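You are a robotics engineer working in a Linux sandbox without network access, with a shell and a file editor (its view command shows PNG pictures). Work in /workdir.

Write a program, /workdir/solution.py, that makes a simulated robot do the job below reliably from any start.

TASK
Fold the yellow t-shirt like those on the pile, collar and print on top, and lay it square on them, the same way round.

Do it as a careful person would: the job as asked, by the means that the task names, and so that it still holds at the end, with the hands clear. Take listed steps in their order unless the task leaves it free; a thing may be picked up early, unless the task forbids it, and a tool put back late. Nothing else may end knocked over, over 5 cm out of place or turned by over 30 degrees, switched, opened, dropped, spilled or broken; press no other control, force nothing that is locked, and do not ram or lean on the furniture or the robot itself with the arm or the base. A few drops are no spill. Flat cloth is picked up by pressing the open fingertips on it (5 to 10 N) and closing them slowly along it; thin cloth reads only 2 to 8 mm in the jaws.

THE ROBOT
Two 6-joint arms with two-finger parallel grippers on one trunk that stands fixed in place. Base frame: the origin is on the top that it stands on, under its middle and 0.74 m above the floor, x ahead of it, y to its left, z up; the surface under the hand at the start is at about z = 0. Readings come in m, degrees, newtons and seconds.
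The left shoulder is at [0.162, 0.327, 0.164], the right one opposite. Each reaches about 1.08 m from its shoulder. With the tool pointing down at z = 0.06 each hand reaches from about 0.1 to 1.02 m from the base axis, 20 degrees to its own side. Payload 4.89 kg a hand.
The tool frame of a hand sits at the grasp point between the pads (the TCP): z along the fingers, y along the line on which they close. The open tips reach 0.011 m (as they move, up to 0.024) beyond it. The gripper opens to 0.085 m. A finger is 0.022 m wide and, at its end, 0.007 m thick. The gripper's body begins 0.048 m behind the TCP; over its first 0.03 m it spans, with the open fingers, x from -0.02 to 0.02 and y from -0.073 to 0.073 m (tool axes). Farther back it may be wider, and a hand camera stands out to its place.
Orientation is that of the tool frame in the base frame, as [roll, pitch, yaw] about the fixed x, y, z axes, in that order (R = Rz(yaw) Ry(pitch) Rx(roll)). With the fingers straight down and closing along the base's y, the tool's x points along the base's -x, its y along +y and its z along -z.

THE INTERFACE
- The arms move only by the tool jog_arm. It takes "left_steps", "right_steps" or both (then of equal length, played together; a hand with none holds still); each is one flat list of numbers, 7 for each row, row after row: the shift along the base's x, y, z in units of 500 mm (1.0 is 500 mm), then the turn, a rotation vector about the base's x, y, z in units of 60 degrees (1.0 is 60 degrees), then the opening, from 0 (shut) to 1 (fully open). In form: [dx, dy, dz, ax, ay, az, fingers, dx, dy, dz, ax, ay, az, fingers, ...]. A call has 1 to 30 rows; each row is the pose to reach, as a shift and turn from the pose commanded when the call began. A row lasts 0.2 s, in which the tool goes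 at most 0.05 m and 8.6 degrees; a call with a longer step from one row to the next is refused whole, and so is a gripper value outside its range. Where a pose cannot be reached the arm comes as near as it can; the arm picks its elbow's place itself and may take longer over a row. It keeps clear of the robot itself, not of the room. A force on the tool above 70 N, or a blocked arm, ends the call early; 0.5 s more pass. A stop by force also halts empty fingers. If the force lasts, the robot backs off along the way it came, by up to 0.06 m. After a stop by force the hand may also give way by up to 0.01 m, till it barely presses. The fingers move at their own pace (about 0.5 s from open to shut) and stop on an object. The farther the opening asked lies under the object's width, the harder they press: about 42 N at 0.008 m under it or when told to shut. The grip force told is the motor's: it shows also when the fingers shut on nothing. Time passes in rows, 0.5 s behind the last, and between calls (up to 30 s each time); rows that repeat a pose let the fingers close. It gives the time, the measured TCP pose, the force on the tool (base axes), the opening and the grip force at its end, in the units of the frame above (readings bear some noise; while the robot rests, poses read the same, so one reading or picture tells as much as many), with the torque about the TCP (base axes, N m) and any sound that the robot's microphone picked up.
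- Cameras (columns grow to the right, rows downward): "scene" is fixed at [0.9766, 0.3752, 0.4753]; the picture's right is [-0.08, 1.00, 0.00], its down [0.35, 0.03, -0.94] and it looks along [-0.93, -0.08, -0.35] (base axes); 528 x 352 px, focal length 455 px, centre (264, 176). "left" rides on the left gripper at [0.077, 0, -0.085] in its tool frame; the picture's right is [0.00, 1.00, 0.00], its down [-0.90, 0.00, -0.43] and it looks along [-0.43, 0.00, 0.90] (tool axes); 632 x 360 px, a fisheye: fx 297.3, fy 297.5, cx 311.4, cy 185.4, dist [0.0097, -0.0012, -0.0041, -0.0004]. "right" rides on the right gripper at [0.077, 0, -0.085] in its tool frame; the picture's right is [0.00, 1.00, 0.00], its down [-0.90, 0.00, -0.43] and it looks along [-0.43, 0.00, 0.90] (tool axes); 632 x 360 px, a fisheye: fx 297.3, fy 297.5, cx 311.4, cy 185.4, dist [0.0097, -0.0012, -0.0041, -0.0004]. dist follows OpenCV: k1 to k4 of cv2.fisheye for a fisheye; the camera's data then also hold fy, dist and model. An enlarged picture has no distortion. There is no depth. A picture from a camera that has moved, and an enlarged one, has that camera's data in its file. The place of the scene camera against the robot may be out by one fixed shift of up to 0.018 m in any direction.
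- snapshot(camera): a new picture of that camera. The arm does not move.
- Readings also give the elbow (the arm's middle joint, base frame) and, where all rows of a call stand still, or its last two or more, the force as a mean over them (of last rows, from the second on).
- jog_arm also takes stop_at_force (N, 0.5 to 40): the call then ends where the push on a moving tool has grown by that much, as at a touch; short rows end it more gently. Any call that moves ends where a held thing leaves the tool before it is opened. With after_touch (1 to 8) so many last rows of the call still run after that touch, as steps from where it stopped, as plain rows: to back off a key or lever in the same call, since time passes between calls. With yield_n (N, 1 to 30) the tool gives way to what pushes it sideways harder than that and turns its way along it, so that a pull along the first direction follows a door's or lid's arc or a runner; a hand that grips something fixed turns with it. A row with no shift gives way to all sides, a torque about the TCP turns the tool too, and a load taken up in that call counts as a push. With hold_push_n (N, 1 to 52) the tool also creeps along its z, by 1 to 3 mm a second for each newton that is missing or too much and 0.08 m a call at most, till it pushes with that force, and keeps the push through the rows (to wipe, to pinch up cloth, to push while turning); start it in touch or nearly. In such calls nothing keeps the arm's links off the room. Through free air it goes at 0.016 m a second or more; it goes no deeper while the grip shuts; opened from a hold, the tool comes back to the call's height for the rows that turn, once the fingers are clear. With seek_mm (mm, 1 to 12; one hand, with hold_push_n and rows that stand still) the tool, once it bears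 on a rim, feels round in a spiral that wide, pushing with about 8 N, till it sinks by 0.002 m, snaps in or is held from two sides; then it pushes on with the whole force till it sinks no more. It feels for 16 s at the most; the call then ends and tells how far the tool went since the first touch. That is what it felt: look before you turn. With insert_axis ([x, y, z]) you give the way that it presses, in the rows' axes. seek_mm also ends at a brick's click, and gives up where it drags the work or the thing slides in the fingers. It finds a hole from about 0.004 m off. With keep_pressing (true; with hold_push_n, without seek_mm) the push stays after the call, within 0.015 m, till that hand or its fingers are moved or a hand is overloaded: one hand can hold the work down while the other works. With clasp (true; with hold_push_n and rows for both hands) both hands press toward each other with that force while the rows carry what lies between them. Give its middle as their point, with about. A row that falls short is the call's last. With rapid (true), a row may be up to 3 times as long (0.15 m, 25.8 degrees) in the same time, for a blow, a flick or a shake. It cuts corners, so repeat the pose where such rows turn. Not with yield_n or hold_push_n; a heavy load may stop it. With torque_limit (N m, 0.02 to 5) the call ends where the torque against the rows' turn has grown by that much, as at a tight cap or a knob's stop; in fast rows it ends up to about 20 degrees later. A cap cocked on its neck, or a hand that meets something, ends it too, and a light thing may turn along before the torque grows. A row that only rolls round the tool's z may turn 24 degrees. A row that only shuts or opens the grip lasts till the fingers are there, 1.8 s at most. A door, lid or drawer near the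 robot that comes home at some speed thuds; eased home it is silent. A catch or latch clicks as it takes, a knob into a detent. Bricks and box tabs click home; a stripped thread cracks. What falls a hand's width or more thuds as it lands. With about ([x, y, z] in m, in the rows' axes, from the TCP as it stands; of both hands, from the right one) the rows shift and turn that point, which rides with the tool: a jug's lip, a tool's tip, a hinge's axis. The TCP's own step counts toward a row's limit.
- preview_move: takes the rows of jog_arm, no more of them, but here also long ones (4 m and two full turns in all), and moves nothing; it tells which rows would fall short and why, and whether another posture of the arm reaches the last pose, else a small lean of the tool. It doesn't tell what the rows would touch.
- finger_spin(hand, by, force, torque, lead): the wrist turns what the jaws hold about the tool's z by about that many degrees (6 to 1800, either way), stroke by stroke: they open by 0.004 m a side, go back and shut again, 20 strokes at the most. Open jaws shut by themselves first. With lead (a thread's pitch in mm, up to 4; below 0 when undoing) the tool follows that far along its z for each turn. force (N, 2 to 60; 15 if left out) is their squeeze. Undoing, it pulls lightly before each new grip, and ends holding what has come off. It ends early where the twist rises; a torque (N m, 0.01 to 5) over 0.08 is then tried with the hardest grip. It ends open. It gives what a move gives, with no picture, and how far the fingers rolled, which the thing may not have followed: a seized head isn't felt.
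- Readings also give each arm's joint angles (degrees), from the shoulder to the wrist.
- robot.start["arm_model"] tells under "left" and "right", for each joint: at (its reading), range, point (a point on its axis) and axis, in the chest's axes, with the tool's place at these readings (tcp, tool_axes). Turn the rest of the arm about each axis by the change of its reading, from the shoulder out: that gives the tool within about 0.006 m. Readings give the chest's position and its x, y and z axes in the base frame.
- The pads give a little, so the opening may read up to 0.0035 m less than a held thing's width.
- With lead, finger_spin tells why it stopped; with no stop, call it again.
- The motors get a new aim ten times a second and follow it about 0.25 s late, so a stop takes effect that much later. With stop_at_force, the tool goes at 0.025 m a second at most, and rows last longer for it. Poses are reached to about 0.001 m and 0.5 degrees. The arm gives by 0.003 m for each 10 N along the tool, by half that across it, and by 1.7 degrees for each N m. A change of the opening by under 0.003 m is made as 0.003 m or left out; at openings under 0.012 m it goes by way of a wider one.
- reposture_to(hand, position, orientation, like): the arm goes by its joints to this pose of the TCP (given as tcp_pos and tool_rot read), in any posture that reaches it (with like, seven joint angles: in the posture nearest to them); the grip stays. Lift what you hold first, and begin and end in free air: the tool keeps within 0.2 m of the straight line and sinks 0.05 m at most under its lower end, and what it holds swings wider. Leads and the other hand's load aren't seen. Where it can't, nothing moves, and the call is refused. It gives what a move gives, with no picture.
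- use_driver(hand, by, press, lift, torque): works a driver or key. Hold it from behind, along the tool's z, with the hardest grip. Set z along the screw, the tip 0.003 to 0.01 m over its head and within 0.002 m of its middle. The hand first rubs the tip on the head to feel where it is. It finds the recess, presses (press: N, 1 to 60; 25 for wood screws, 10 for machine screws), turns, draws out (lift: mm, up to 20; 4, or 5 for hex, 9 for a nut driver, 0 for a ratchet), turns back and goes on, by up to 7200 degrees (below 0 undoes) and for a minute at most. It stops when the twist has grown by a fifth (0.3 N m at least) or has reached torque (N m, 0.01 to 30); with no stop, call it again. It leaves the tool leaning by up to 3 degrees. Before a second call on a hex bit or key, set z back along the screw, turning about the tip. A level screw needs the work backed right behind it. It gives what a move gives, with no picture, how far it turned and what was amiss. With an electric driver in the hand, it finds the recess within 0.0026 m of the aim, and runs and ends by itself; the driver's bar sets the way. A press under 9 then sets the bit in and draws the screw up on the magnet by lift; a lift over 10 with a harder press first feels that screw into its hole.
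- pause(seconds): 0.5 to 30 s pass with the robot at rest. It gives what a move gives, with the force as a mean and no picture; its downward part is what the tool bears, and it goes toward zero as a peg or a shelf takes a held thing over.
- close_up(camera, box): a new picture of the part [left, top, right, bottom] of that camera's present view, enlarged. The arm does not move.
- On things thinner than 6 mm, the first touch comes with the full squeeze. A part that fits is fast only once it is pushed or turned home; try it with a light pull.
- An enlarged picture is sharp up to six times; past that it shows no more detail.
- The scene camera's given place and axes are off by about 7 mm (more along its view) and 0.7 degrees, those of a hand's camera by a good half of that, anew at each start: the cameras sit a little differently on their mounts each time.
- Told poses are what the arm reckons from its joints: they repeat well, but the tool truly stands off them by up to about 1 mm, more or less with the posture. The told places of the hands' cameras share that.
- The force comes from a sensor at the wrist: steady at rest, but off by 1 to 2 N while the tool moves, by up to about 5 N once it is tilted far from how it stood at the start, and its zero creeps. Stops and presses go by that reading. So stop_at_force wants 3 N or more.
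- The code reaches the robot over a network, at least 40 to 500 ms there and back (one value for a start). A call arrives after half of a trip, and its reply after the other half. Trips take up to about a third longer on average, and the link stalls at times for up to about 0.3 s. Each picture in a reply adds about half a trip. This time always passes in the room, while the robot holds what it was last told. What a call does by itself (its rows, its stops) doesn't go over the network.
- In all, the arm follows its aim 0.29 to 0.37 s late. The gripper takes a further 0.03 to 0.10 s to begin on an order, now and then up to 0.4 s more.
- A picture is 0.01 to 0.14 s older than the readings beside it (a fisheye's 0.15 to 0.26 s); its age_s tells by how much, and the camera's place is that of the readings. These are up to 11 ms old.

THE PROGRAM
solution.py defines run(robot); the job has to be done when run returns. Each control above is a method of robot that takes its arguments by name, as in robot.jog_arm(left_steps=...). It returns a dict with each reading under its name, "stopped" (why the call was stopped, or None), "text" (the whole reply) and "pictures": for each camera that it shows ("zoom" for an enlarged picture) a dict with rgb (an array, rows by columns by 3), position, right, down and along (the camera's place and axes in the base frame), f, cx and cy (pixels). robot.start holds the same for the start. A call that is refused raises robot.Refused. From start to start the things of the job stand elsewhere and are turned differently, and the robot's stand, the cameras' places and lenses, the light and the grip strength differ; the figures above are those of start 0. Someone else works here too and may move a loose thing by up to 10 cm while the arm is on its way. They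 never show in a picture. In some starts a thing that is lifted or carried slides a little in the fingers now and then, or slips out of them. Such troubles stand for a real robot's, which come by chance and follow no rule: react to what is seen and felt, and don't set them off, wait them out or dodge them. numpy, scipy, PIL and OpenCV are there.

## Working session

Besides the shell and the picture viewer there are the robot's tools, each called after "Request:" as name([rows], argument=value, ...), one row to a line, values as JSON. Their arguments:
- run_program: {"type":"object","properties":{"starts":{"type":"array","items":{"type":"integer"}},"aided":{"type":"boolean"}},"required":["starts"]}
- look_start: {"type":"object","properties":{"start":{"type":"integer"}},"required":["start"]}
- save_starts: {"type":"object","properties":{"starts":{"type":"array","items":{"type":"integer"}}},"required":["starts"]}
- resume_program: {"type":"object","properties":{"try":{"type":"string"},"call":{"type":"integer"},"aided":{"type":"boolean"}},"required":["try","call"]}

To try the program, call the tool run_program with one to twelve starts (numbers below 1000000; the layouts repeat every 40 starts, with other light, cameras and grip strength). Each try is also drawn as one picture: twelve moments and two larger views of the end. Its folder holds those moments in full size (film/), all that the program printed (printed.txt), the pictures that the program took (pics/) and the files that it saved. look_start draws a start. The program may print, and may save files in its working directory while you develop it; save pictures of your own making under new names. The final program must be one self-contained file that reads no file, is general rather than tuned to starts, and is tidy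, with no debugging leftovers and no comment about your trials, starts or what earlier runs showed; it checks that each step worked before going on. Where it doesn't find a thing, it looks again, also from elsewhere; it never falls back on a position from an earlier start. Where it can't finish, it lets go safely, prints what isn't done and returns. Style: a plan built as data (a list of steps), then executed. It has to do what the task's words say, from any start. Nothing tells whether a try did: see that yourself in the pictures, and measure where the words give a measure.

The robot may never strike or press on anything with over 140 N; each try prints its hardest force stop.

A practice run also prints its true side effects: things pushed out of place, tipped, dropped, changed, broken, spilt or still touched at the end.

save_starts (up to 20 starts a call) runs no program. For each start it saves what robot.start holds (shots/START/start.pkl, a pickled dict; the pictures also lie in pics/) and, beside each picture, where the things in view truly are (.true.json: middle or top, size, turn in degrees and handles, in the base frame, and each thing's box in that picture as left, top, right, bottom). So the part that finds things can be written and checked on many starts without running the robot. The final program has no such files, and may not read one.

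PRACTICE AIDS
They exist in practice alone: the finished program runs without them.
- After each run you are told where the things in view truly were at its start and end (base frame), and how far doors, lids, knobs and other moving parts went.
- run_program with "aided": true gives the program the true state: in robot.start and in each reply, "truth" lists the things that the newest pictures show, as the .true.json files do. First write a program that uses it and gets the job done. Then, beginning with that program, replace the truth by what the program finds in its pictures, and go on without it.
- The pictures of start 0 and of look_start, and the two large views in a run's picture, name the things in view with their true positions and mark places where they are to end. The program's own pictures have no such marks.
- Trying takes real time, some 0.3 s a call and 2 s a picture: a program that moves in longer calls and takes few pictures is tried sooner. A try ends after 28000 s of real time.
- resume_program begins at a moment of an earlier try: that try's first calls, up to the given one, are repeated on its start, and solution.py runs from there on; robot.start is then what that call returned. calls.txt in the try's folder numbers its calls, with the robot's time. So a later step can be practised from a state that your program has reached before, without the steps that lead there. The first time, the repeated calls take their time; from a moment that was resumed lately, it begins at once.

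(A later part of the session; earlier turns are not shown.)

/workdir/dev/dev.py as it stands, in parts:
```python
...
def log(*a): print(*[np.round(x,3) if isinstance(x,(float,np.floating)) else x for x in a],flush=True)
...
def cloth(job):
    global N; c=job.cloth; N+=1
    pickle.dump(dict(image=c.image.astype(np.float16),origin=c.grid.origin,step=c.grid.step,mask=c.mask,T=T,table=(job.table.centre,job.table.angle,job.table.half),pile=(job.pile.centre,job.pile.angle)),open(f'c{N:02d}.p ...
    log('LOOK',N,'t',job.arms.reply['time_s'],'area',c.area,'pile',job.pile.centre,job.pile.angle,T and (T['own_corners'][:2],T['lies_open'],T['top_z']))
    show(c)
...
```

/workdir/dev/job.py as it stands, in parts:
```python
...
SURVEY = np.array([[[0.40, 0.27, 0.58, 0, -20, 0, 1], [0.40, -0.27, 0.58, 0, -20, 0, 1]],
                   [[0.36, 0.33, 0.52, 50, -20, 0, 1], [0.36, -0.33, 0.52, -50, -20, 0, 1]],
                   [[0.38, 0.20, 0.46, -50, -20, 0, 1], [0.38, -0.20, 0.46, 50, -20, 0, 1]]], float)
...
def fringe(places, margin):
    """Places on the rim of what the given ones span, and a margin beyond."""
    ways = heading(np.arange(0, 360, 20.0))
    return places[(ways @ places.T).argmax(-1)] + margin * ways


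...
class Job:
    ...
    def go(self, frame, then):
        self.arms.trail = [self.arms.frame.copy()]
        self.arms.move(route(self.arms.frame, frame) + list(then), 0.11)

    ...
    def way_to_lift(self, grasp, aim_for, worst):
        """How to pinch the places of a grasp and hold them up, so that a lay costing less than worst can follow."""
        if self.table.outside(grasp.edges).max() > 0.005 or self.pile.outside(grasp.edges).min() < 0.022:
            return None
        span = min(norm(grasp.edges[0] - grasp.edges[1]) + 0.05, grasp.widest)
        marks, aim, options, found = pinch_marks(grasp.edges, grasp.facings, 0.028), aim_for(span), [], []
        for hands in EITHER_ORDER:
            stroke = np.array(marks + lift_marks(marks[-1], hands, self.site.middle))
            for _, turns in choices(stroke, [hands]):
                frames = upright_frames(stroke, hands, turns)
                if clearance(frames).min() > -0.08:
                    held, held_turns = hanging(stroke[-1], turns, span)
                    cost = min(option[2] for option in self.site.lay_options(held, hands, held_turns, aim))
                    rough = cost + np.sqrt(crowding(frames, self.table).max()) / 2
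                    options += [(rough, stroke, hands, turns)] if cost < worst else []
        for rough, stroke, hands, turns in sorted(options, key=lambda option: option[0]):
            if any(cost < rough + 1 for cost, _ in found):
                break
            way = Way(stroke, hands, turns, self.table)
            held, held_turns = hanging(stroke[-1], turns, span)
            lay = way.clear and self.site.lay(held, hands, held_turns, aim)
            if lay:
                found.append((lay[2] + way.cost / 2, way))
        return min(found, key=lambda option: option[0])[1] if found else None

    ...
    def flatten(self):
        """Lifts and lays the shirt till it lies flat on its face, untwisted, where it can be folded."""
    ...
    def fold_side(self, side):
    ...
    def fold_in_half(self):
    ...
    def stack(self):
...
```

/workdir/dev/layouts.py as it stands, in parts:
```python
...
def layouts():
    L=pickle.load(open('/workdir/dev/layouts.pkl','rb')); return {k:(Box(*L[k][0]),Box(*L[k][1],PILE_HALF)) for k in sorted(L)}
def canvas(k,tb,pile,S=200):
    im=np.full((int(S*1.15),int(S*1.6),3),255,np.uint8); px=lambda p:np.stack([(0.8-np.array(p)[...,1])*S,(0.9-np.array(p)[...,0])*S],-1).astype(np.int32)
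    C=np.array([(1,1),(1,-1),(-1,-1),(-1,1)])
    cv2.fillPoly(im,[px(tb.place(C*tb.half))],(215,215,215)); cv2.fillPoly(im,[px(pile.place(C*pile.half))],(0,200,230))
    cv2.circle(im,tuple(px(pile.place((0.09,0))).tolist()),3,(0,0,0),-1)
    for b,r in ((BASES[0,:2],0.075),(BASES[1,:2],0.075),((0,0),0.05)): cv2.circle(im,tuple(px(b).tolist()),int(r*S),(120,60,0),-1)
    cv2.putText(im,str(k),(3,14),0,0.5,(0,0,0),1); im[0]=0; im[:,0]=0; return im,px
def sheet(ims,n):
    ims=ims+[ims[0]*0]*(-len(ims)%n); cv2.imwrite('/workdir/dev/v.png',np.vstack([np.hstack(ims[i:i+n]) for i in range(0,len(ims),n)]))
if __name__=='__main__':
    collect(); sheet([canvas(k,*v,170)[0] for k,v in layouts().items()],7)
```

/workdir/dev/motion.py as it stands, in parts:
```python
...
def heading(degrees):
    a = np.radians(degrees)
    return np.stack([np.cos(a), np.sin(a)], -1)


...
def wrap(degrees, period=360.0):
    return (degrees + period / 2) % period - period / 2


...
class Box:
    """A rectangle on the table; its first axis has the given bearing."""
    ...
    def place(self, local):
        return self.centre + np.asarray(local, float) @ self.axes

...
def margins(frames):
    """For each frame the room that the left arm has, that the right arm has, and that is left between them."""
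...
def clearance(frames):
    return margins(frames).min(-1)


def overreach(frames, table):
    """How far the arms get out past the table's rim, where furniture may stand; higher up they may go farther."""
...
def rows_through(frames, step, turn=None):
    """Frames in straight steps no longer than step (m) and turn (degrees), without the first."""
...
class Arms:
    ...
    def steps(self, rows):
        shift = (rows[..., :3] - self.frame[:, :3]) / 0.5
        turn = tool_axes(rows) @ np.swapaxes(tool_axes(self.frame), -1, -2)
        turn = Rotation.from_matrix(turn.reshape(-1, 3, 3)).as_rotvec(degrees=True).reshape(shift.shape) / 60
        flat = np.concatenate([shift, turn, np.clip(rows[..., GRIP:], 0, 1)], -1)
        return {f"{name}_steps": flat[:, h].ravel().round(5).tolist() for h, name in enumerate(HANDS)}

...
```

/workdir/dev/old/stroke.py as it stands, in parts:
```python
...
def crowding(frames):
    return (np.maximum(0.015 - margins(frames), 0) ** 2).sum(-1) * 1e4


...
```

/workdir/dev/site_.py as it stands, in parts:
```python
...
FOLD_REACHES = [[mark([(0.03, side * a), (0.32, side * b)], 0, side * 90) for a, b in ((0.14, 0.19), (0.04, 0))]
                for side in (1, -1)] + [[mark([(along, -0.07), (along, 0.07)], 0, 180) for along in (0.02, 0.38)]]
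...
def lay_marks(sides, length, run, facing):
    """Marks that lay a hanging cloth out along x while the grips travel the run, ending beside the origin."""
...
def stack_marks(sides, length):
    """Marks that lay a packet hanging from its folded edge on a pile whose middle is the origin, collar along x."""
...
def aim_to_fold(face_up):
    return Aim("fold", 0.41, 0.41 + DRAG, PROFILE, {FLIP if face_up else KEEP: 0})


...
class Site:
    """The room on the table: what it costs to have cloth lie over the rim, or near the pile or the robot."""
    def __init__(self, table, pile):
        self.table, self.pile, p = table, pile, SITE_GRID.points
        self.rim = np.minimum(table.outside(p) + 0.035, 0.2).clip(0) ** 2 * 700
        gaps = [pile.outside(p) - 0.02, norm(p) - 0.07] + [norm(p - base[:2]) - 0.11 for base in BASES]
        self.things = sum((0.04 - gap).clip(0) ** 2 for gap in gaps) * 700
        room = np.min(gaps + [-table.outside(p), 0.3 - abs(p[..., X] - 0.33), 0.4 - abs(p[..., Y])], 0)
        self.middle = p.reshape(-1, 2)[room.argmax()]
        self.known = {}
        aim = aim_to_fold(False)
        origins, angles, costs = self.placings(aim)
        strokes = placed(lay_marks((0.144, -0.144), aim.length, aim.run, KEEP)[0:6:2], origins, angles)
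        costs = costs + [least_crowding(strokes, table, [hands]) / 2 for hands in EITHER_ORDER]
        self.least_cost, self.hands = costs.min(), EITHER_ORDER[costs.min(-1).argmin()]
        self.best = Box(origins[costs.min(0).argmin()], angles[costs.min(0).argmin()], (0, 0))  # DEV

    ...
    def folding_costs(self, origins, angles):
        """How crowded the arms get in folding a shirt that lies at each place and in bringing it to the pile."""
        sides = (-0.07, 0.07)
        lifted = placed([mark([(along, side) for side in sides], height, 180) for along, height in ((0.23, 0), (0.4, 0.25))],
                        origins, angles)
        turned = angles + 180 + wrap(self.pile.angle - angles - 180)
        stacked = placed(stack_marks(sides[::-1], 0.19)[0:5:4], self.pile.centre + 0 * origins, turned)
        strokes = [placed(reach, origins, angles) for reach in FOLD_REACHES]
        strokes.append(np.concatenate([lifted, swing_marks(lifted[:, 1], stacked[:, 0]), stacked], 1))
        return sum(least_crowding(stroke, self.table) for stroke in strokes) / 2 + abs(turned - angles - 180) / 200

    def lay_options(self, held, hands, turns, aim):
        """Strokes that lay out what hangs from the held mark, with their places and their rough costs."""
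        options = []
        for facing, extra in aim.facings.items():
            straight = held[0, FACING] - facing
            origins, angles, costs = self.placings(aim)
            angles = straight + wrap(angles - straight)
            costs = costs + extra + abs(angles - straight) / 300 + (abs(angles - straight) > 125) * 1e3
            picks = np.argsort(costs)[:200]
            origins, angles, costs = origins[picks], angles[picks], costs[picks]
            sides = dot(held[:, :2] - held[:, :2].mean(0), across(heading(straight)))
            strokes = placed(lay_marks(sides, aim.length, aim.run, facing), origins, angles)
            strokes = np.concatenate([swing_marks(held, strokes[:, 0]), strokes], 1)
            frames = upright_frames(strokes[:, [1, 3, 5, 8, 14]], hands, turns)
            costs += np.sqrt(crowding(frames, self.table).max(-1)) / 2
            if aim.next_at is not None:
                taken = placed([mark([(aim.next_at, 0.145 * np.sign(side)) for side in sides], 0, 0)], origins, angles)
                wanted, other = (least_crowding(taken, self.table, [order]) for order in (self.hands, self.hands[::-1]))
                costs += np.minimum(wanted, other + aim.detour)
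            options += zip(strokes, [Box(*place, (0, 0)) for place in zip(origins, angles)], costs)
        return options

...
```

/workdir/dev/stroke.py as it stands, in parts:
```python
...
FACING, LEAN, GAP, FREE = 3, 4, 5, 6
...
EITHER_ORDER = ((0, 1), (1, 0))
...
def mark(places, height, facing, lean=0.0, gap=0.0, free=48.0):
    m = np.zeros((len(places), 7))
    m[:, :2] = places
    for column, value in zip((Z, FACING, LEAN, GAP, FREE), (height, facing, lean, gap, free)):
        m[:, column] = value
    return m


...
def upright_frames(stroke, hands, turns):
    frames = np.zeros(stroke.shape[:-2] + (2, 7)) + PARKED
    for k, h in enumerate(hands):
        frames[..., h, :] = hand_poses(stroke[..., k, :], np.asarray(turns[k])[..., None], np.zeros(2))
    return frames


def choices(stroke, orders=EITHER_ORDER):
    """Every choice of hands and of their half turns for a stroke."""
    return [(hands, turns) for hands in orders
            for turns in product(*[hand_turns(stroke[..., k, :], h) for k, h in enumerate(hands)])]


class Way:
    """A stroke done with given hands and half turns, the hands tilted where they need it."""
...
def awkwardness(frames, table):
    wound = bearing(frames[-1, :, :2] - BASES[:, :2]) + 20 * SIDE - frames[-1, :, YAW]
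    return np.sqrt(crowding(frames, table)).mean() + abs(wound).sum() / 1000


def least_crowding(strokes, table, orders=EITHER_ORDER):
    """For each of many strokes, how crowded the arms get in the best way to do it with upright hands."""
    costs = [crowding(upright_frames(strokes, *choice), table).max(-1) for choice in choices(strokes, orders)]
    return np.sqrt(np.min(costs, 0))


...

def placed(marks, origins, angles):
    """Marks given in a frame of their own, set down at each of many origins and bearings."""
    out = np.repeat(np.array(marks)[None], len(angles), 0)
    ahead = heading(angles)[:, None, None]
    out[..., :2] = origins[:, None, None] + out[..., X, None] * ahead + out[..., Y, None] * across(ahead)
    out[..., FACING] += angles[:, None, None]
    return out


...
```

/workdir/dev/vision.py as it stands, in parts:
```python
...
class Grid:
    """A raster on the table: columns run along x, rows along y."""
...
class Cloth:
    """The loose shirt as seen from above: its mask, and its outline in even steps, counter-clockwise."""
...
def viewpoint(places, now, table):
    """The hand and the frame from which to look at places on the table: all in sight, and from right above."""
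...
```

View /workdir/dev/v.png

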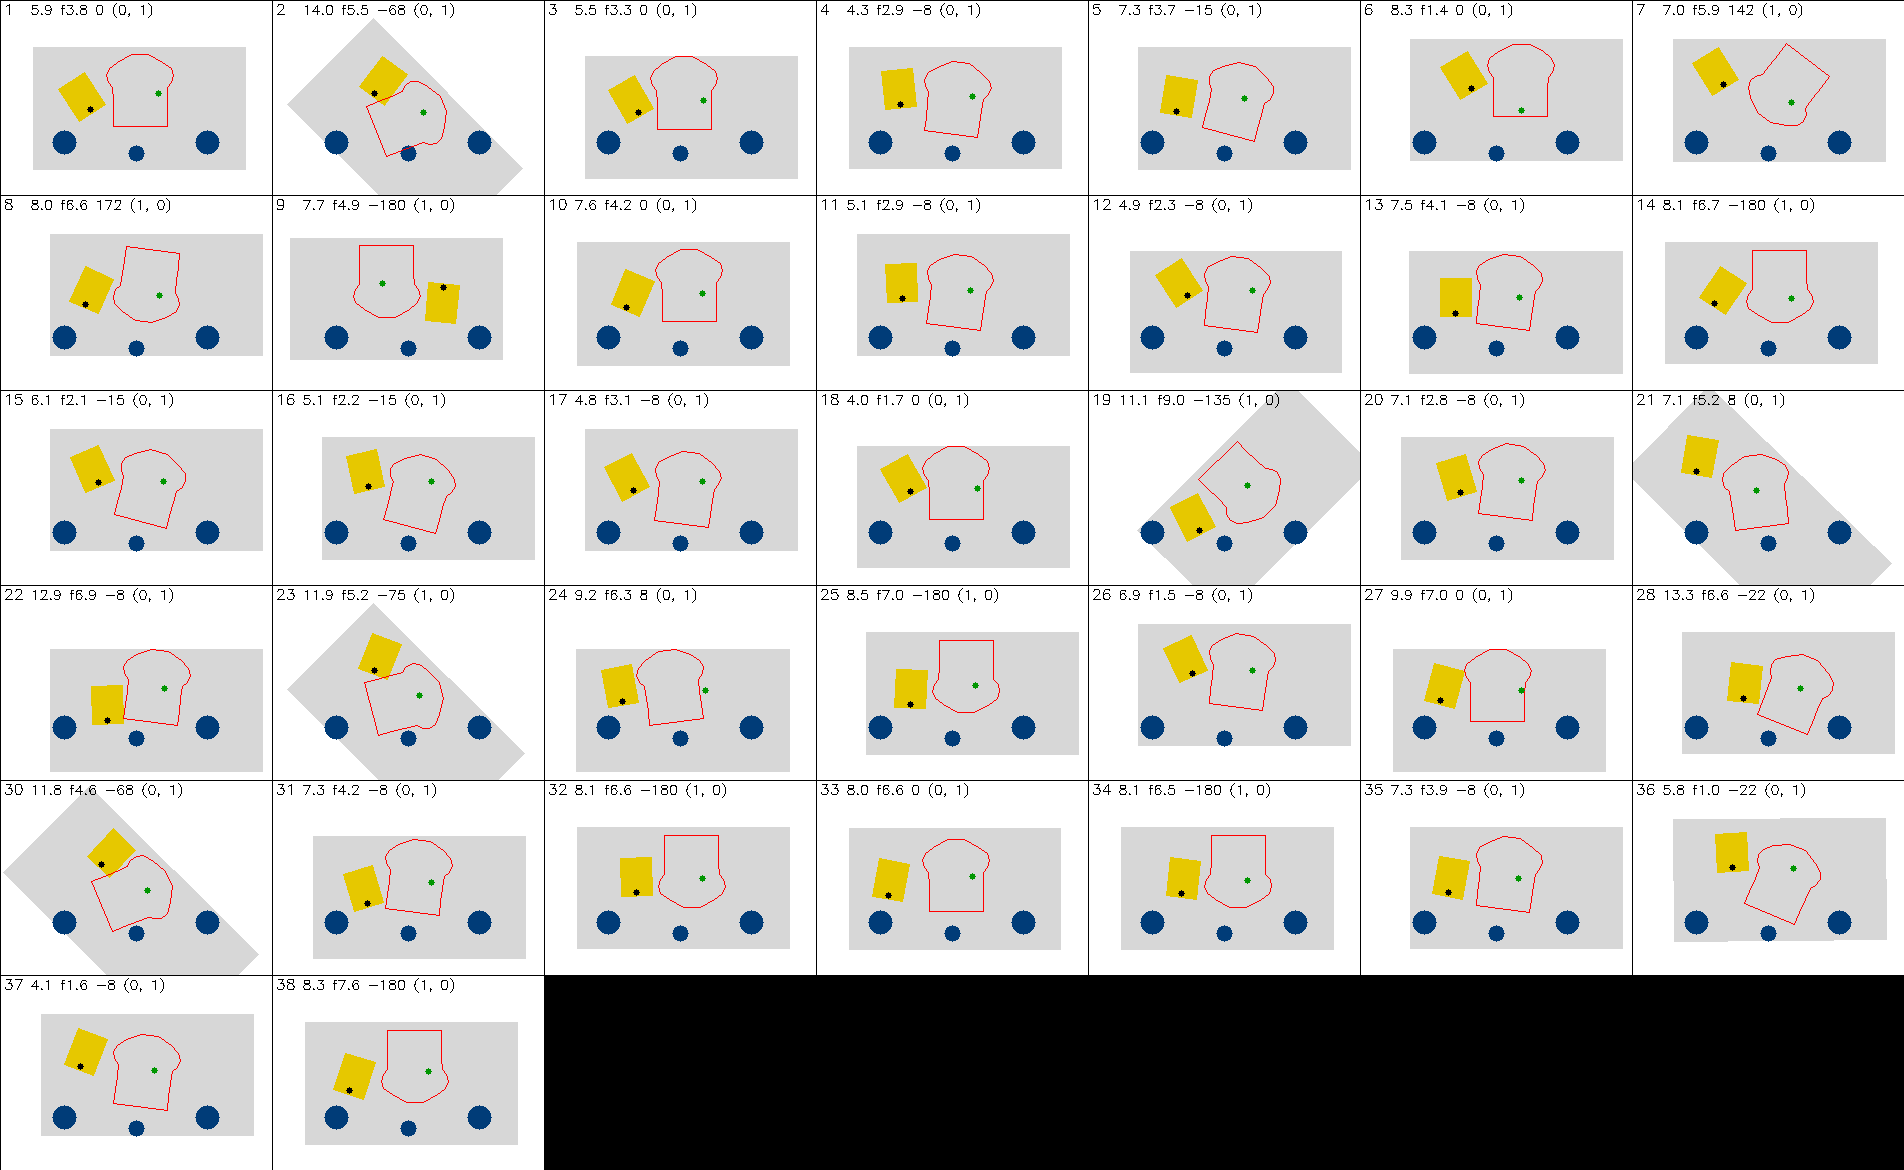

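```bash
cd /workdir/dev; cat > ed.py <<'E'
def sub(f,a,b):
    s=open('/workdir/dev/'+f).read(); assert s.count(a)>=1,(f,a); open('/workdir/dev/'+f,'w').write(s.replace(a,b,1))
def between(f,a,b,new):
    s=open('/workdir/dev/'+f).read(); i=s.index(a); j=s.index(b,i) if b else len(s); open('/workdir/dev/'+f,'w').write(s[:i]+new+s[j:])
E
python3 - <<'E'
from ed import *
between('stroke.py','def least_crowding','def placed','''def rough_cost(frames, table):
    """The cost of strokes judged by frames with upright hands: tilting them eases a little crowding, but not much."""
    worst = np.sqrt(crowding(frames, table).max(-1))
    return worst / 2 + (worst - 6).clip(0)


def least_rough_cost(strokes, table, orders=EITHER_ORDER):
    return np.min([rough_cost(upright_frames(strokes, *choice), table) for choice in choices(strokes, orders)], 0)


def best_way(marks, table, orders=EITHER_ORDER):
    """The easiest clear way to do a stroke; None if there is none."""
    stroke, ways = np.array(marks), []
    options = sorted(choices(stroke, orders), key=lambda choice: awkwardness(upright_frames(stroke, *choice), table))
    for tried, choice in enumerate(options, 1):
        way = Way(stroke, *choice, table)
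        ways += [way] if way.clear else []
        if any(way.cost < 0.3 * tried for way in ways):
            break
    return min(ways, key=lambda way: way.cost, default=None)


''')
sub('site_.py',"least_crowding(strokes, table, [hands]) / 2","least_rough_cost(strokes, table, [hands])")
sub('site_.py',"costs += np.sqrt(crowding(frames, self.table).max(-1)) / 2","costs += rough_cost(frames, self.table)")
sub('site_.py',"(least_crowding(taken, self.table, [order]) for","(least_rough_cost(taken, self.table, [order]) for")
sub('job.py',"np.sqrt(crowding(frames, self.table).max()) / 2","rough_cost(frames, self.table)")
sub('site_.py',"        self.known = {}\n","""        stacking = placed(stack_marks((0.07, -0.07), 0.19), pile.centre[None], np.array([pile.angle]))[0]
        self.stacking_orders = [hands for hands in EITHER_ORDER if best_way(stacking, table, [hands])] or EITHER_ORDER
        self.known = {}
""")
between('site_.py','        sides = (-0.07, 0.07)\n        lifted','    def lay_options','''        lifting = [mark([(along, -0.07), (along, 0.07)], height, 180) for along, height in ((0.23, 0), (0.4, 0.25))]
        costs = least_rough_cost(placed(lifting, origins, angles), self.table, self.stacking_orders)
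        costs += sum(least_rough_cost(placed(reach, origins, angles), self.table) for reach in FOLD_REACHES)
        return costs + (abs(wrap(self.pile.angle - angles - 180)) / 100) ** 2

''')
E
cat > fake.py <<'E'
# offline kinematic dry run of the whole job with a made-up shirt
import pickle,time,sys,os,io,contextlib
import job as J
from layouts import *
class A:
    def __init__(s,tb): s.frame=SURVEY[-1].copy(); s.worst=1; s.t=0; s.trail=[]; s.tb=tb; s.over=0
    def move(s,fr,step=0.048,**k):
        r=rows_through([s.frame,*fr],step); s.worst=min(s.worst,clearance(r).min()); s.over=max(s.over,overreach(r,s.tb).max()); s.frame=r[-1]; s.t+=len(r)*0.2+0.7
    def play(s,r,**k):
        s.frame=r[min(len(r)-1,5)]; return len(r)<6
    def resync(s): pass
    def read(s,h,n): return 0.003 if 'width' in n else 30
dev.show=lambda *a:None; dev.pile=lambda *a:None
G=Grid((0.3,0),np.array([0.6,0.7]),0.002)
def full(p): p=np.array(p); return np.concatenate([p,p[::-1]*(1,-1)])
SH=np.array([(0,0.159),(0.23,0.162),(0.26,0.186),(0.3,0.21),(0.34,0.182),(0.38,0.133),(0.425,0.05)])
class F(Job):
    def __init__(s,tb,pile,seed):
        s.arms=A(tb); s.random=np.random.default_rng(0); s.r=np.random.default_rng(seed); s.table,s.pile=tb,pile; s.site=Site(tb,pile); s.steps=[]; s.lays=[]
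        s.state(Box(s.site.middle-(0.1,0),0,(0,0)),np.array([(-0.03,0.02),(0.05,0.11),(0.15,0.1),(0.2,-0.02),(0.18,-0.12),(0.05,-0.08)]),False)
    def state(s,fr,poly,up): s.fr,s.poly,s.up=fr,poly,up
    def look(s,h=0):
        m=np.zeros(G.points.shape[:2],np.uint8); cv2.fillPoly(m,[np.rint((s.fr.place(s.poly)-G.origin)/G.step).astype(np.int32)],1)
        s.cloth=Cloth(None,G,m>0); J.find_prints=lambda *a:[Box(s.fr.place((0.305,0)),s.fr.angle,PILE_HALF)] if s.up else []
        s.go(*(lambda f:(f,[f]))(viewpoint(fringe(s.cloth.outline,0.03),s.arms.frame,s.table)[1])); return s.cloth
    def look_at_pile(s): return None
    def note_pile(s,p): return True
    def spread(s,g,w,a):
        aim,held=Job.spread(s,g,w,a); c=held[:,:2].mean(0); flip=held[0,LEAN]>0; ang=held[0,FACING]-(0 if flip else 180); s.steps.append(aim.name[:3]+'F'*int(flip)+f'{wrap(ang):.0f}')
        s.lays.append(s.expected); ang+=s.r.normal()*3; up=s.up^flip
        if aim.name=='unravel':
            a2=ang+s.r.choice([0,180])+s.r.uniform(-45,45); s.state(Box(c+0.19*heading(ang)-0.19*heading(a2),a2,(0,0)),full(SH*(0.9,0.9)),bool(s.r.random()<0.5))
        elif aim.name=='untwist': s.state(Box(c+0.34*heading(ang),ang+180,(0,0)),full(SH*(0.85,1)),up)
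        else: s.state(Box(c-0.01*heading(ang),ang,(0,0)),full(SH*(0.7 if aim.name=='turn' else 1,1)),up)
        return aim,held
    def turn_over(s,edges,facing,*a):
        Job.turn_over(s,edges,facing,*a); p=s.poly.copy()
        if facing==180: p[:,0]=p[:,0].clip(0.205)
        else: p[:,1]=np.sign(facing)*np.minimum(np.sign(facing)*p[:,1],0.094)
        s.poly=p
if __name__=='__main__':
    seed=int(sys.argv[1]); ims=[]
    for k,(tb,pile) in layouts().items():
        if sys.argv[2:] and str(k) not in sys.argv[2:]: continue
        t=time.time(); log=[]; dev.log=lambda *a:log.append(a); j=F(tb,pile,seed+k); res='ok'
        try: j.flatten(); j.fold_side(1); j.fold_side(-1); j.fold_in_half(); j.stack()
        except Setback as e: res=str(e)
        print(k,res,' '.join(j.steps),f'least {j.site.least_cost:.1f} room {j.arms.worst:.3f} over {j.arms.over:.3f} t {j.arms.t:.0f} cpu {time.time()-t:.0f}','lay',[round(float(a[a.index("cost") +1]),1) for a in [[x if isinstance(x,(str,float)) else 0 for x in a] for a in log if a[0]=='lay']],'fold',[round(float(a[1]),1) for a in log if a[0] in('fold','stack')],*[a for a in log if a[0]=='BLOCKED'],flush=True)
        im,px=canvas(k,tb,pile,170)
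        for i,e in enumerate(j.lays): n=len(e)//2; cv2.polylines(im,[px(np.concatenate([e[:n],e[n:][::-1]]))],True,[(200,200,0),(0,160,0),(200,0,200),(255,0,0)][i%4] if i<len(j.lays)-1 else (0,0,255),1)
        cv2.imwrite(f'/tmp/f{k:02d}.png',im)
E
cat > fakeall.sh <<'E'
#!/bin/bash
cd /workdir/dev; s=$1; shift; L=(${@:-1 2 3 4 5 6 7 8 9 10 11 12 13 14 15 16 17 18 19 20 21 22 23 24 25 26 27 28 30 31 32 33 34 35 36 37 38}); A=(); B=()
for i in ${!L[@]}; do if ((i%2)); then A+=(${L[i]}); else B+=(${L[i]}); fi; done
rm -f /tmp/f??.png; export OMP_NUM_THREADS=1 OPENBLAS_NUM_THREADS=1
python3 fake.py $s ${A[@]} > /tmp/fa.txt 2>&1 & python3 fake.py $s ${B[@]} > /tmp/fb.txt 2>&1; wait; sort -n /tmp/fa.txt /tmp/fb.txt
python3 -c "
from layouts import *
sheet([cv2.imread(f) for f in sorted(glob.glob('/tmp/f??.png'))],7)"
E
time bash fakeall.sh 0 1 5 6 7 8 9 14 19 21 22 24 25 28 38
```

```text
1 ok unr172 ope0 unt172 fol0 least 2.1 room 0.006 over 0.141 t 136 cpu 13 lay [3.0, 1.3, 1.8, 2.2] fold [0.0, 0.0, 0.2, 0.1]
5 ok unr172 ope150 unt-8 folF-15 least 5.1 room 0.003 over 0.150 t 138 cpu 14 lay [3.0, 2.8, 1.8, 5.2] fold [0.0, 1.5, 0.5, 0.1]
6 ok unr165 opeF165 untF-150 folF-8 least 13.9 room 0.002 over 0.153 t 144 cpu 14 lay [2.4, 7.2, 5.8, 14.2] fold [0.0, 1.6, 0.0, 0.0]
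7 the hands cannot bring the packet to the pile unr165 ope-8 untF-8 fol165 least 2.3 room 0.005 over 0.179 t 117 cpu 16 lay [1.7, 2.7, 0.8, 3.5] fold [0.0, 0.0, 0.0]
8 ok unr165 ope-172 unt-15 fol172 least 5.1 room 0.004 over 0.165 t 143 cpu 16 lay [2.0, 2.9, 2.2, 6.2] fold [0.0, 0.0, 0.1, 3.0]
9 the hands cannot bring the packet to the pile unr-172 ope15 unt172 turF120 folF172 least 5.5 room 0.011 over 0.146 t 138 cpu 21 lay [3.2, 8.0, 6.3, 1.2, 6.8] fold [0.0, 0.0, 2.1]
14 ok unr172 ope-8 unt165 fol-8 least 4.1 room 0.005 over 0.168 t 138 cpu 16 lay [3.1, 4.3, 4.8, 5.0] fold [0.0, 2.9, 0.1, 0.2]
19 the hands cannot make the fold unr165 ope-135 untF-135 tur45 fol165 least 7.7 room 0.003 over 0.165 t 105 cpu 21 lay [3.6, 4.7, 4.9, 2.0, 11.6] fold []
21 ok unr-120 opeF128 ope-112 unt-128 fol8 least 3.6 room 0.003 over 0.185 t 162 cpu 24 lay [3.4, 5.5, 2.7, 3.5, 3.8] fold [5.2, 0.0, 1.9, 1.1]
22 the shirt does not lie flat  least 10.4 room 0.006 over 0.000 t 210 cpu 139 lay [] fold [] ('BLOCKED', Blocked('there is no room to lay the shirt out')) ('BLOCKED', Blocked('there is no room to lay the shirt out')) ('BLOCKED', Blocked('there is no room to lay the shirt out')) ('BLOCKED', Blocked('there is no room to lay the shirt out')) ('BLOCKED', Blocked('there is no room to lay the shirt out')) ('BLOCKED', Blocked('there is no room to lay the shirt out')) ('BLOCKED', Blocked('there is no room to lay the shirt out')) ('BLOCKED', Blocked('there is no room to lay the shirt out')) ('BLOCKED', Blocked('there is no room to lay the shirt out')) ('BLOCKED', Blocked('there is no room to lay the shirt out')) ('BLOCKED', Blocked('there is no room to lay the shirt out')) ('BLOCKED', Blocked('there is no room to lay the shirt out')) ('BLOCKED', Blocked('there is no room to lay the shirt out'))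 ('BLOCKED', Blocked('there is no room to lay the shirt out'))
24 ok unrF0 opeF0 untF0 tur-105 fol8 least 3.6 room 0.002 over 0.067 t 157 cpu 18 lay [2.5, 3.0, 2.6, 0.4, 3.8] fold [0.1, 0.0, 2.5, 0.4]
25 the hands cannot make the fold unr172 ope-8 untF-8 tur-120 fol-8 least 5.5 room 0.010 over 0.148 t 111 cpu 16 lay [2.8, 4.0, 4.9, 0.3, 6.2] fold [0.0]
28 the hands cannot bring the packet to the pile unr165 opeF30 unt-180 turF-128 folF-165 least 13.8 room 0.004 over 0.109 t 142 cpu 24 lay [5.3, 13.1, 11.0, 1.4, 16.6] fold [0.0, 0.0, 1.3]
38 the hands cannot bring the packet to the pile unr172 ope-180 unt-8 fol-180 least 3.5 room 0.010 over 0.154 t 117 cpu 15 lay [3.0, 2.6, 0.4, 5.3] fold [0.0, 0.0, 0.1]
real	4m3.366s
user	5m31.699s
sys	0m28.219s
```

```bash
cd /workdir/dev; cat > t11.py <<'E'
from layouts import *
import sys
L=layouts()
for k in map(int,sys.argv[1:]):
    tb,pile=L[k]; S=Site(tb,pile); b=S.best; aim=aim_to_fold(False); o,a=b.centre[None],np.array([b.angle])
    print(k,'table x',tb.centre[0]-min(tb.half),tb.centre[0]+min(tb.half),'site',b.centre,b.angle,'least',S.least_cost,'fold',S.folding_costs(o,a),S.stacking_orders,'things',S.costs(S.things,o,b.angle,PROFILE),'rim',S.costs(S.rim,o,b.angle,PROFILE))
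    st=placed(lay_marks((0.144,-0.144),aim.length,aim.run,KEEP),o,a)[0]; w=best_way(st,tb,[S.hands])
    if w:
        u=upright_frames(st,w.hands,w.turns); print(' upright over',overreach(u,tb).max(-1),'\n margins',margins(u).min(-1),'\n way',w.cost,overreach(w.frames,tb).max(-1))
    st=placed(stack_marks((0.07,-0.07),0.19),pile.centre[None],np.array([pile.angle]))[0]
    print(' stack',[w and round(w.cost,1) for w in (best_way(st,tb,[h]) for h in EITHER_ORDER)])
E
python3 t11.py 6 7 9 22 25 28 19 38
```

```text
6 table x -0.04600000000000004 0.6659999999999995 site [ 0.185 -0.1  ] -7.5 least 13.859565274105671 fold [1.925] [(1, 0)] things [0.666] rim [0.]
 upright over [0.    0.    0.02  0.155 0.052 0.023 0.045 0.064 0.078 0.122 0.186 0.215] 
 margins [-0.099  0.02   0.043  0.016 -0.073 -0.08  -0.077 -0.073 -0.069 -0.051 -0.011 -0.008] 
 way 0.66 [0. 0. 0. 0. 0. 0. 0. 0. 0. 0. 0. 0.]
 stack [None, np.float64(0.0)]
7 table x -0.050000000000000044 0.6659999999999995 site [ 0.59  -0.115] 165.0 least 2.3192643384667893 fold [1.787] ((0, 1), (1, 0)) things [0.006] rim [0.]
 upright over [0.027 0.069 0.    0.    0.03  0.064 0.067 0.07  0.077 0.093 0.102 0.102] 
 margins [0.004 0.033 0.06  0.06  0.049 0.037 0.039 0.041 0.044 0.059 0.059 0.041] 
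 way 0.4147289420062834 [0.    0.    0.    0.    0.    0.    0.    0.    0.003 0.    0.008 0.008]
 stack [None, None]
9 table x -0.06599999999999995 0.6459999999999996 site [0.605 0.125] -180.0 least 5.450648832687647 fold [2.588] ((0, 1), (1, 0)) things [0.234] rim [0.]
 upright over [0.15  0.179 0.    0.    0.03  0.065 0.068 0.072 0.079 0.095 0.105 0.105] 
 margins [0.008 0.008 0.073 0.118 0.049 0.037 0.039 0.041 0.044 0.059 0.091 0.072] 
 way 0.40943575010287536 [0.005 0.001 0.    0.    0.    0.    0.003 0.007 0.014 0.    0.    0.   ]
 stack [None, None]
22 table x -0.19799999999999984 0.5179999999999996 site [ 0.095 -0.085] -7.5 least 10.395294649451463 fold [3.753] [(1, 0)] things [2.37] rim [1.215]
 upright over [0.    0.    0.012 0.12  0.    0.    0.    0.    0.    0.    0.    0.   ] 
 margins [-0.04   0.081  0.016 -0.006 -0.05  -0.041 -0.036 -0.032 -0.028 -0.034 -0.035 -0.035] 
 way 0.5271067461096018 [0. 0. 0. 0. 0. 0. 0. 0. 0. 0. 0. 0.]
 stack [None, np.float64(0.1)]
25 table x -0.09799999999999998 0.6179999999999995 site [ 0.17 -0.07] 0.0 least 5.47639433001146 fold [0.402] [(1, 0)] things [0.415] rim [0.27]
 upright over [0.    0.    0.    0.022 0.    0.    0.    0.    0.    0.013 0.084 0.14 ] 
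 margins [-0.044  0.077  0.055  0.032 -0.055 -0.067 -0.064 -0.062 -0.059 -0.045 -0.009 -0.006] 
 way 0.3497192532136401 [0.    0.    0.    0.    0.    0.    0.    0.    0.    0.    0.    0.002]
 stack [None, np.float64(0.0)]
28 table x -0.09399999999999997 0.6179999999999995 site [ 0.59  -0.145] -180.0 least 13.794968745544052 fold [7.193] [(0, 1), (1, 0)] things [3.106] rim [0.046]
 upright over [0.146 0.175 0.    0.    0.043 0.078 0.081 0.085 0.092 0.108 0.118 0.118] 
 margins [-0.016 -0.001  0.066  0.118  0.049  0.037  0.039  0.041  0.044  0.059  0.093  0.075] 
 way 0.20708820972420974 [0.   0.   0.   0.   0.   0.   0.   0.   0.   0.   0.01 0.01]
 stack [np.float64(5.9), np.float64(0.1)]
19 table x -0.09012785027385811 0.6218721497261412 site [ 0.59 -0.31] 142.5 least 7.69101247696587 fold [4.471] ((0, 1), (1, 0)) things [0.] rim [0.]
 stack [None, None]
38 table x -0.09799999999999998 0.6179999999999995 site [ 0.575 -0.04 ] -180.0 least 3.450839432635865 fold [2.732] [(0, 1)] things [0.002] rim [0.]
 upright over [0.014 0.073 0.    0.    0.028 0.063 0.066 0.07  0.077 0.093 0.103 0.103] 
 margins [0.038 0.027 0.077 0.118 0.049 0.037 0.039 0.041 0.044 0.059 0.099 0.135] 
 way 0.3326895645939135 [0.    0.004 0.    0.    0.    0.    0.001 0.005 0.012 0.    0.    0.   ]
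 stack [np.float64(1.5), None]
```

```bash
cd /workdir/dev; cat > t12.py <<'E'
from layouts import *
import sys
L=layouts()
for k in (map(int,sys.argv[1:]) if sys.argv[1:] else L):
    tb,pile=L[k]; st=placed(stack_marks((0.07,-0.07),0.19),pile.centre[None],np.array([pile.angle]))[0]
    nat=(1,0) if abs(pile.angle)>90 else (0,1); ws=[Way(st,*c,tb) for c in choices(st,[nat])]; w=min(ws,key=lambda w:w.cost+10*(not w.clear))
    print(k,pile.centre,round(pile.angle),[(round(float(w.room),3),round(float(w.cost),1)) for w in ws])
    if not w.clear: print((margins(w.frames).T*1000).astype(int),'\n',w.frames[:,:,PITCH].T,'\n',w.frames[:,:,ROLL].T, w.frames[0,:,YAW])
E
python3 t12.py
```

```text
1 [0.33  0.318] -146 [(0.015, 0.4), (0.014, 1.8), (0.02, 0.4), (0.007, 1.3)]
2 [0.424 0.145] 143 [(-0.001, 8.0), (-0.001, 8.6), (0.045, 6.5), (0.019, 7.3)]
3 [0.316 0.289] -150 [(0.014, 0.6), (0.013, 2.1), (0.016, 0.1), (0.014, 0.8)]
4 [0.377 0.312] -174 [(0.015, 0.8), (0.011, 1.7), (0.019, 0.1), (0.019, 0.8)]
5 [0.332 0.265] 170 [(0.016, 0.7), (0.011, 1.9), (0.019, 0.1), (0.019, 0.7)]
6 [0.457 0.188] -149 [(0.015, 0.9), (0.013, 5.3), (0.017, 0.0), (0.017, 1.1)]
7 [0.479 0.31 ] -148 [(-0.039, 37.1), (-0.039, 37.8), (-0.039, 36.9), (-0.039, 37.1)]
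[[ 51  51  54  75  96 123 116  79  81  82  85 100 139 127]
 [ 83  83  54  16  29  51  33  26  23  19  11  -6 -23 -38]
 [ 35  35  25  55  58  42  58  72  73  74  74  74  74  82]] 
 [[  0.   0.   0.   0.   0. -12. -12. -12. -12. -12. -12. -12. -12.   0.]
 [  0.   0.   0.  12.  12.  12.  24.  36.  36.  36.  36.  36.  36.  36.]] 
 [[-15.    -15.     -6.667 -13.333 -20.    -26.667 -33.333 -25.    -25.    -25.    -25.    -25.    -25.    -25.   ]
 [  0.      0.      6.667  13.333   5.     -3.333   3.333  10.     10.     10.     10.     10.     10.     10.   ]] [-58.436 121.564]
8 [0.34  0.261] 156 [(0.012, 0.7), (-0.023, 16.2), (0.015, 0.1), (0.019, 0.7)]
9 [ 0.265 -0.201] -5 [(-0.009, 12.6), (-0.036, 39.4), (-0.014, 13.3), (-0.042, 35.8)]
[[113 113 108 103  70  59  25  39  40  37  31  18  10  12]
 [ 70  71  47  45  47  44  44  16  15  13  10  36  -2  -2]
 [ 20  20  20  24  30  17  -8  -8  -8  -8  -8  -8  -8  -8]] 
 [[24. 24. 24. 24. 24. 36. 36. 36. 36. 36. 36. 36. 36. 36.]
 [ 0.  0.  0.  0.  0. 12. 24. 24. 24. 24. 24. 24. 24. 24.]] 
 [[  0.      0.      6.667  13.333  20.     26.667  33.333  25.     25.     25.     25.     25.     25.     25.   ]
 [-15.    -15.     -8.333 -16.667 -25.    -18.333   3.333  25.     25.     25.     25.     10.     25.     25.   ]] [-94.786 -94.786]
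10 [0.322 0.278] 158 [(0.002, 2.3), (-0.021, 16.5), (0.001, 2.1), (0.019, 0.8)]
11 [0.381 0.296] -178 [(0.015, 0.7), (0.011, 1.7), (0.014, 0.1), (0.019, 0.8)]
12 [0.383 0.263] -146 [(0.005, 3.8), (0.013, 10.1), (0.003, 3.5), (0.005, 4.1)]
13 [0.295 0.236] 180 [(0.015, 0.8), (0.011, 1.7), (0.017, 0.0), (0.019, 0.8)]
14 [0.338 0.264] 146 [(-0.011, 7.5), (-0.01, 7.5), (0.012, 0.2), (0.012, 0.8)]
15 [0.436 0.257] -156 [(0.024, 2.8), (0.001, 4.1), (0.019, 0.2), (0.019, 1.0)]
16 [0.421 0.249] -168 [(0.015, 1.1), (0.023, 2.7), (0.025, 0.0), (0.019, 0.9)]
17 [0.387 0.312] -152 [(0.015, 1.1), (0.011, 2.4), (0.014, 0.3), (0.015, 0.8)]
18 [0.379 0.286] -151 [(0.004, 3.2), (0.014, 7.7), (0.004, 3.0), (0.004, 3.5)]
19 [0.152 0.184] -152 [(-0.035, 28.4), (-0.013, 10.7), (-0.008, 26.0), (-0.008, 8.2)]
[[41 33  7  7 -8 15 33 38 36 35 39 38 33 28]
 [27 29 63 56 51 48 45 42 42 43 43 43 50 50]
 [ 3  6 -4 -8 13 15 13 13 13 12 12 11 12 12]] 
 [[24. 24. 24. 24. 12. 12. 12. 12. 12. 12. 12. 12. 12. 12.]
 [48. 48. 36. 36. 36. 36. 36. 36. 36. 36. 36. 36. 36. 36.]] 
 [[45.    45.    51.667 43.333 35.    26.667 18.333 25.    25.    25.    25.    10.    10.    10.   ]
 [15.     0.     6.667 13.333 20.    26.667 33.333 40.    40.    40.    40.    40.    25.    25.   ]] [117.695 117.695]
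20 [0.385 0.232] -163 [(0.015, 0.7), (0.014, 1.8), (0.025, 0.2), (0.019, 0.7)]
21 [0.509 0.402] 170 [(0.009, 1.4), (0.011, 4.1), (0.009, 1.2), (0.019, 1.7)]
22 [0.196 0.168] -178 [(0.014, 0.8), (0.01, 2.2), (0.023, 0.1), (0.011, 2.1)]
23 [0.48  0.165] 158 [(0.014, 15.3), (0.013, 21.5), (0.009, 11.6), (0.017, 12.9)]
24 [0.304 0.353] -170 [(0.006, 1.3), (0.001, 3.7), (0.015, 0.6), (0.006, 1.4)]
25 [0.287 0.242] 178 [(0.015, 0.6), (0.011, 1.9), (0.016, 0.0), (0.017, 0.6)]
26 [0.463 0.225] -155 [(0.008, 1.3), (0.013, 4.7), (0.008, 0.5), (0.008, 1.5)]
27 [0.306 0.302] 166 [(0.001, 2.5), (-0.027, 19.5), (0.016, 0.4), (0.006, 1.4)]
28 [0.322 0.136] 173 [(0.015, 0.7), (0.011, 1.9), (0.023, 0.1), (0.019, 0.8)]
30 [0.469 0.143] 137 [(0.0, 9.4), (-0.001, 9.9), (0.013, 10.0), (0.019, 8.2)]
31 [0.262 0.262] -163 [(0.012, 0.9), (0.011, 2.0), (0.014, 0.1), (0.012, 1.2)]
32 [0.328 0.258] -178 [(0.015, 0.7), (0.011, 1.7), (0.014, 0.0), (0.019, 0.8)]
33 [0.309 0.36 ] 170 [(-0.025, 16.4), (-0.036, 27.0), (-0.006, 4.6), (-0.025, 16.5)]
[[ 28  27  38  37  64  89 111  62  65  67  70  85 109 102]
 [ 43  16  12  54  67  79  74  62  65  63  60  49  34  16]
 [ 12  -6  10  35  35  15  18  21  21  21  21  21  34  34]] 
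 [[  0.   0.  12.   0.   0.   0.   0.   0.   0.   0.   0.   0.   0.   0.]
 [  0. -12. -12.   0.   0.   0.   0.   0.   0.   0.   0.   0.   0.   0.]] 
 [[-30.    -30.    -21.667 -13.333 -20.    -26.667 -33.333 -40.    -40.    -40.    -40.    -40.    -25.    -25.   ]
 [ 45.     45.     36.667  28.333  35.     26.667  33.333  40.     40.     40.     40.     40.     40.     40.   ]] [-100.386   79.614]
34 [0.32  0.238] 174 [(0.015, 0.7), (0.011, 1.7), (0.023, 0.1), (0.019, 0.8)]
35 [0.324 0.265] 170 [(0.013, 0.8), (0.011, 1.9), (0.019, 0.2), (0.019, 0.9)]
36 [0.473 0.211] -178 [(0.024, 0.5), (0.023, 1.9), (0.025, 0.0), (0.019, 0.7)]
37 [0.448 0.293] 159 [(0.011, 0.8), (0.013, 1.8), (0.021, 0.5), (0.019, 0.8)]
38 [0.305 0.316] 162 [(-0.016, 10.1), (-0.036, 27.7), (-0.004, 3.7), (-0.026, 17.5)]
[[ 36  30  36  40  67  92 113  62  65  67  70  85 125 124]
 [ 40  40  66  69  75  85  83  62  65  67  69  71  71  71]
 [ -2  -4  35  35  35  15  18  20  20  20  21  21  21  21]] 
 [[ 12.   0.   0.   0.   0.   0.   0.   0.   0.   0.   0.   0.   0.   0.]
 [-12. -12.   0.   0.   0.   0.   0.   0.   0.   0.   0.   0.   0.   0.]] 
 [[-30.    -30.    -21.667 -13.333 -20.    -26.667 -33.333 -40.    -40.    -40.    -40.    -40.    -40.    -40.   ]
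 [ 45.     45.     36.667  28.333  35.     26.667  33.333  40.     40.     40.     40.     40.     40.     40.   ]] [-108.371   71.629]
```

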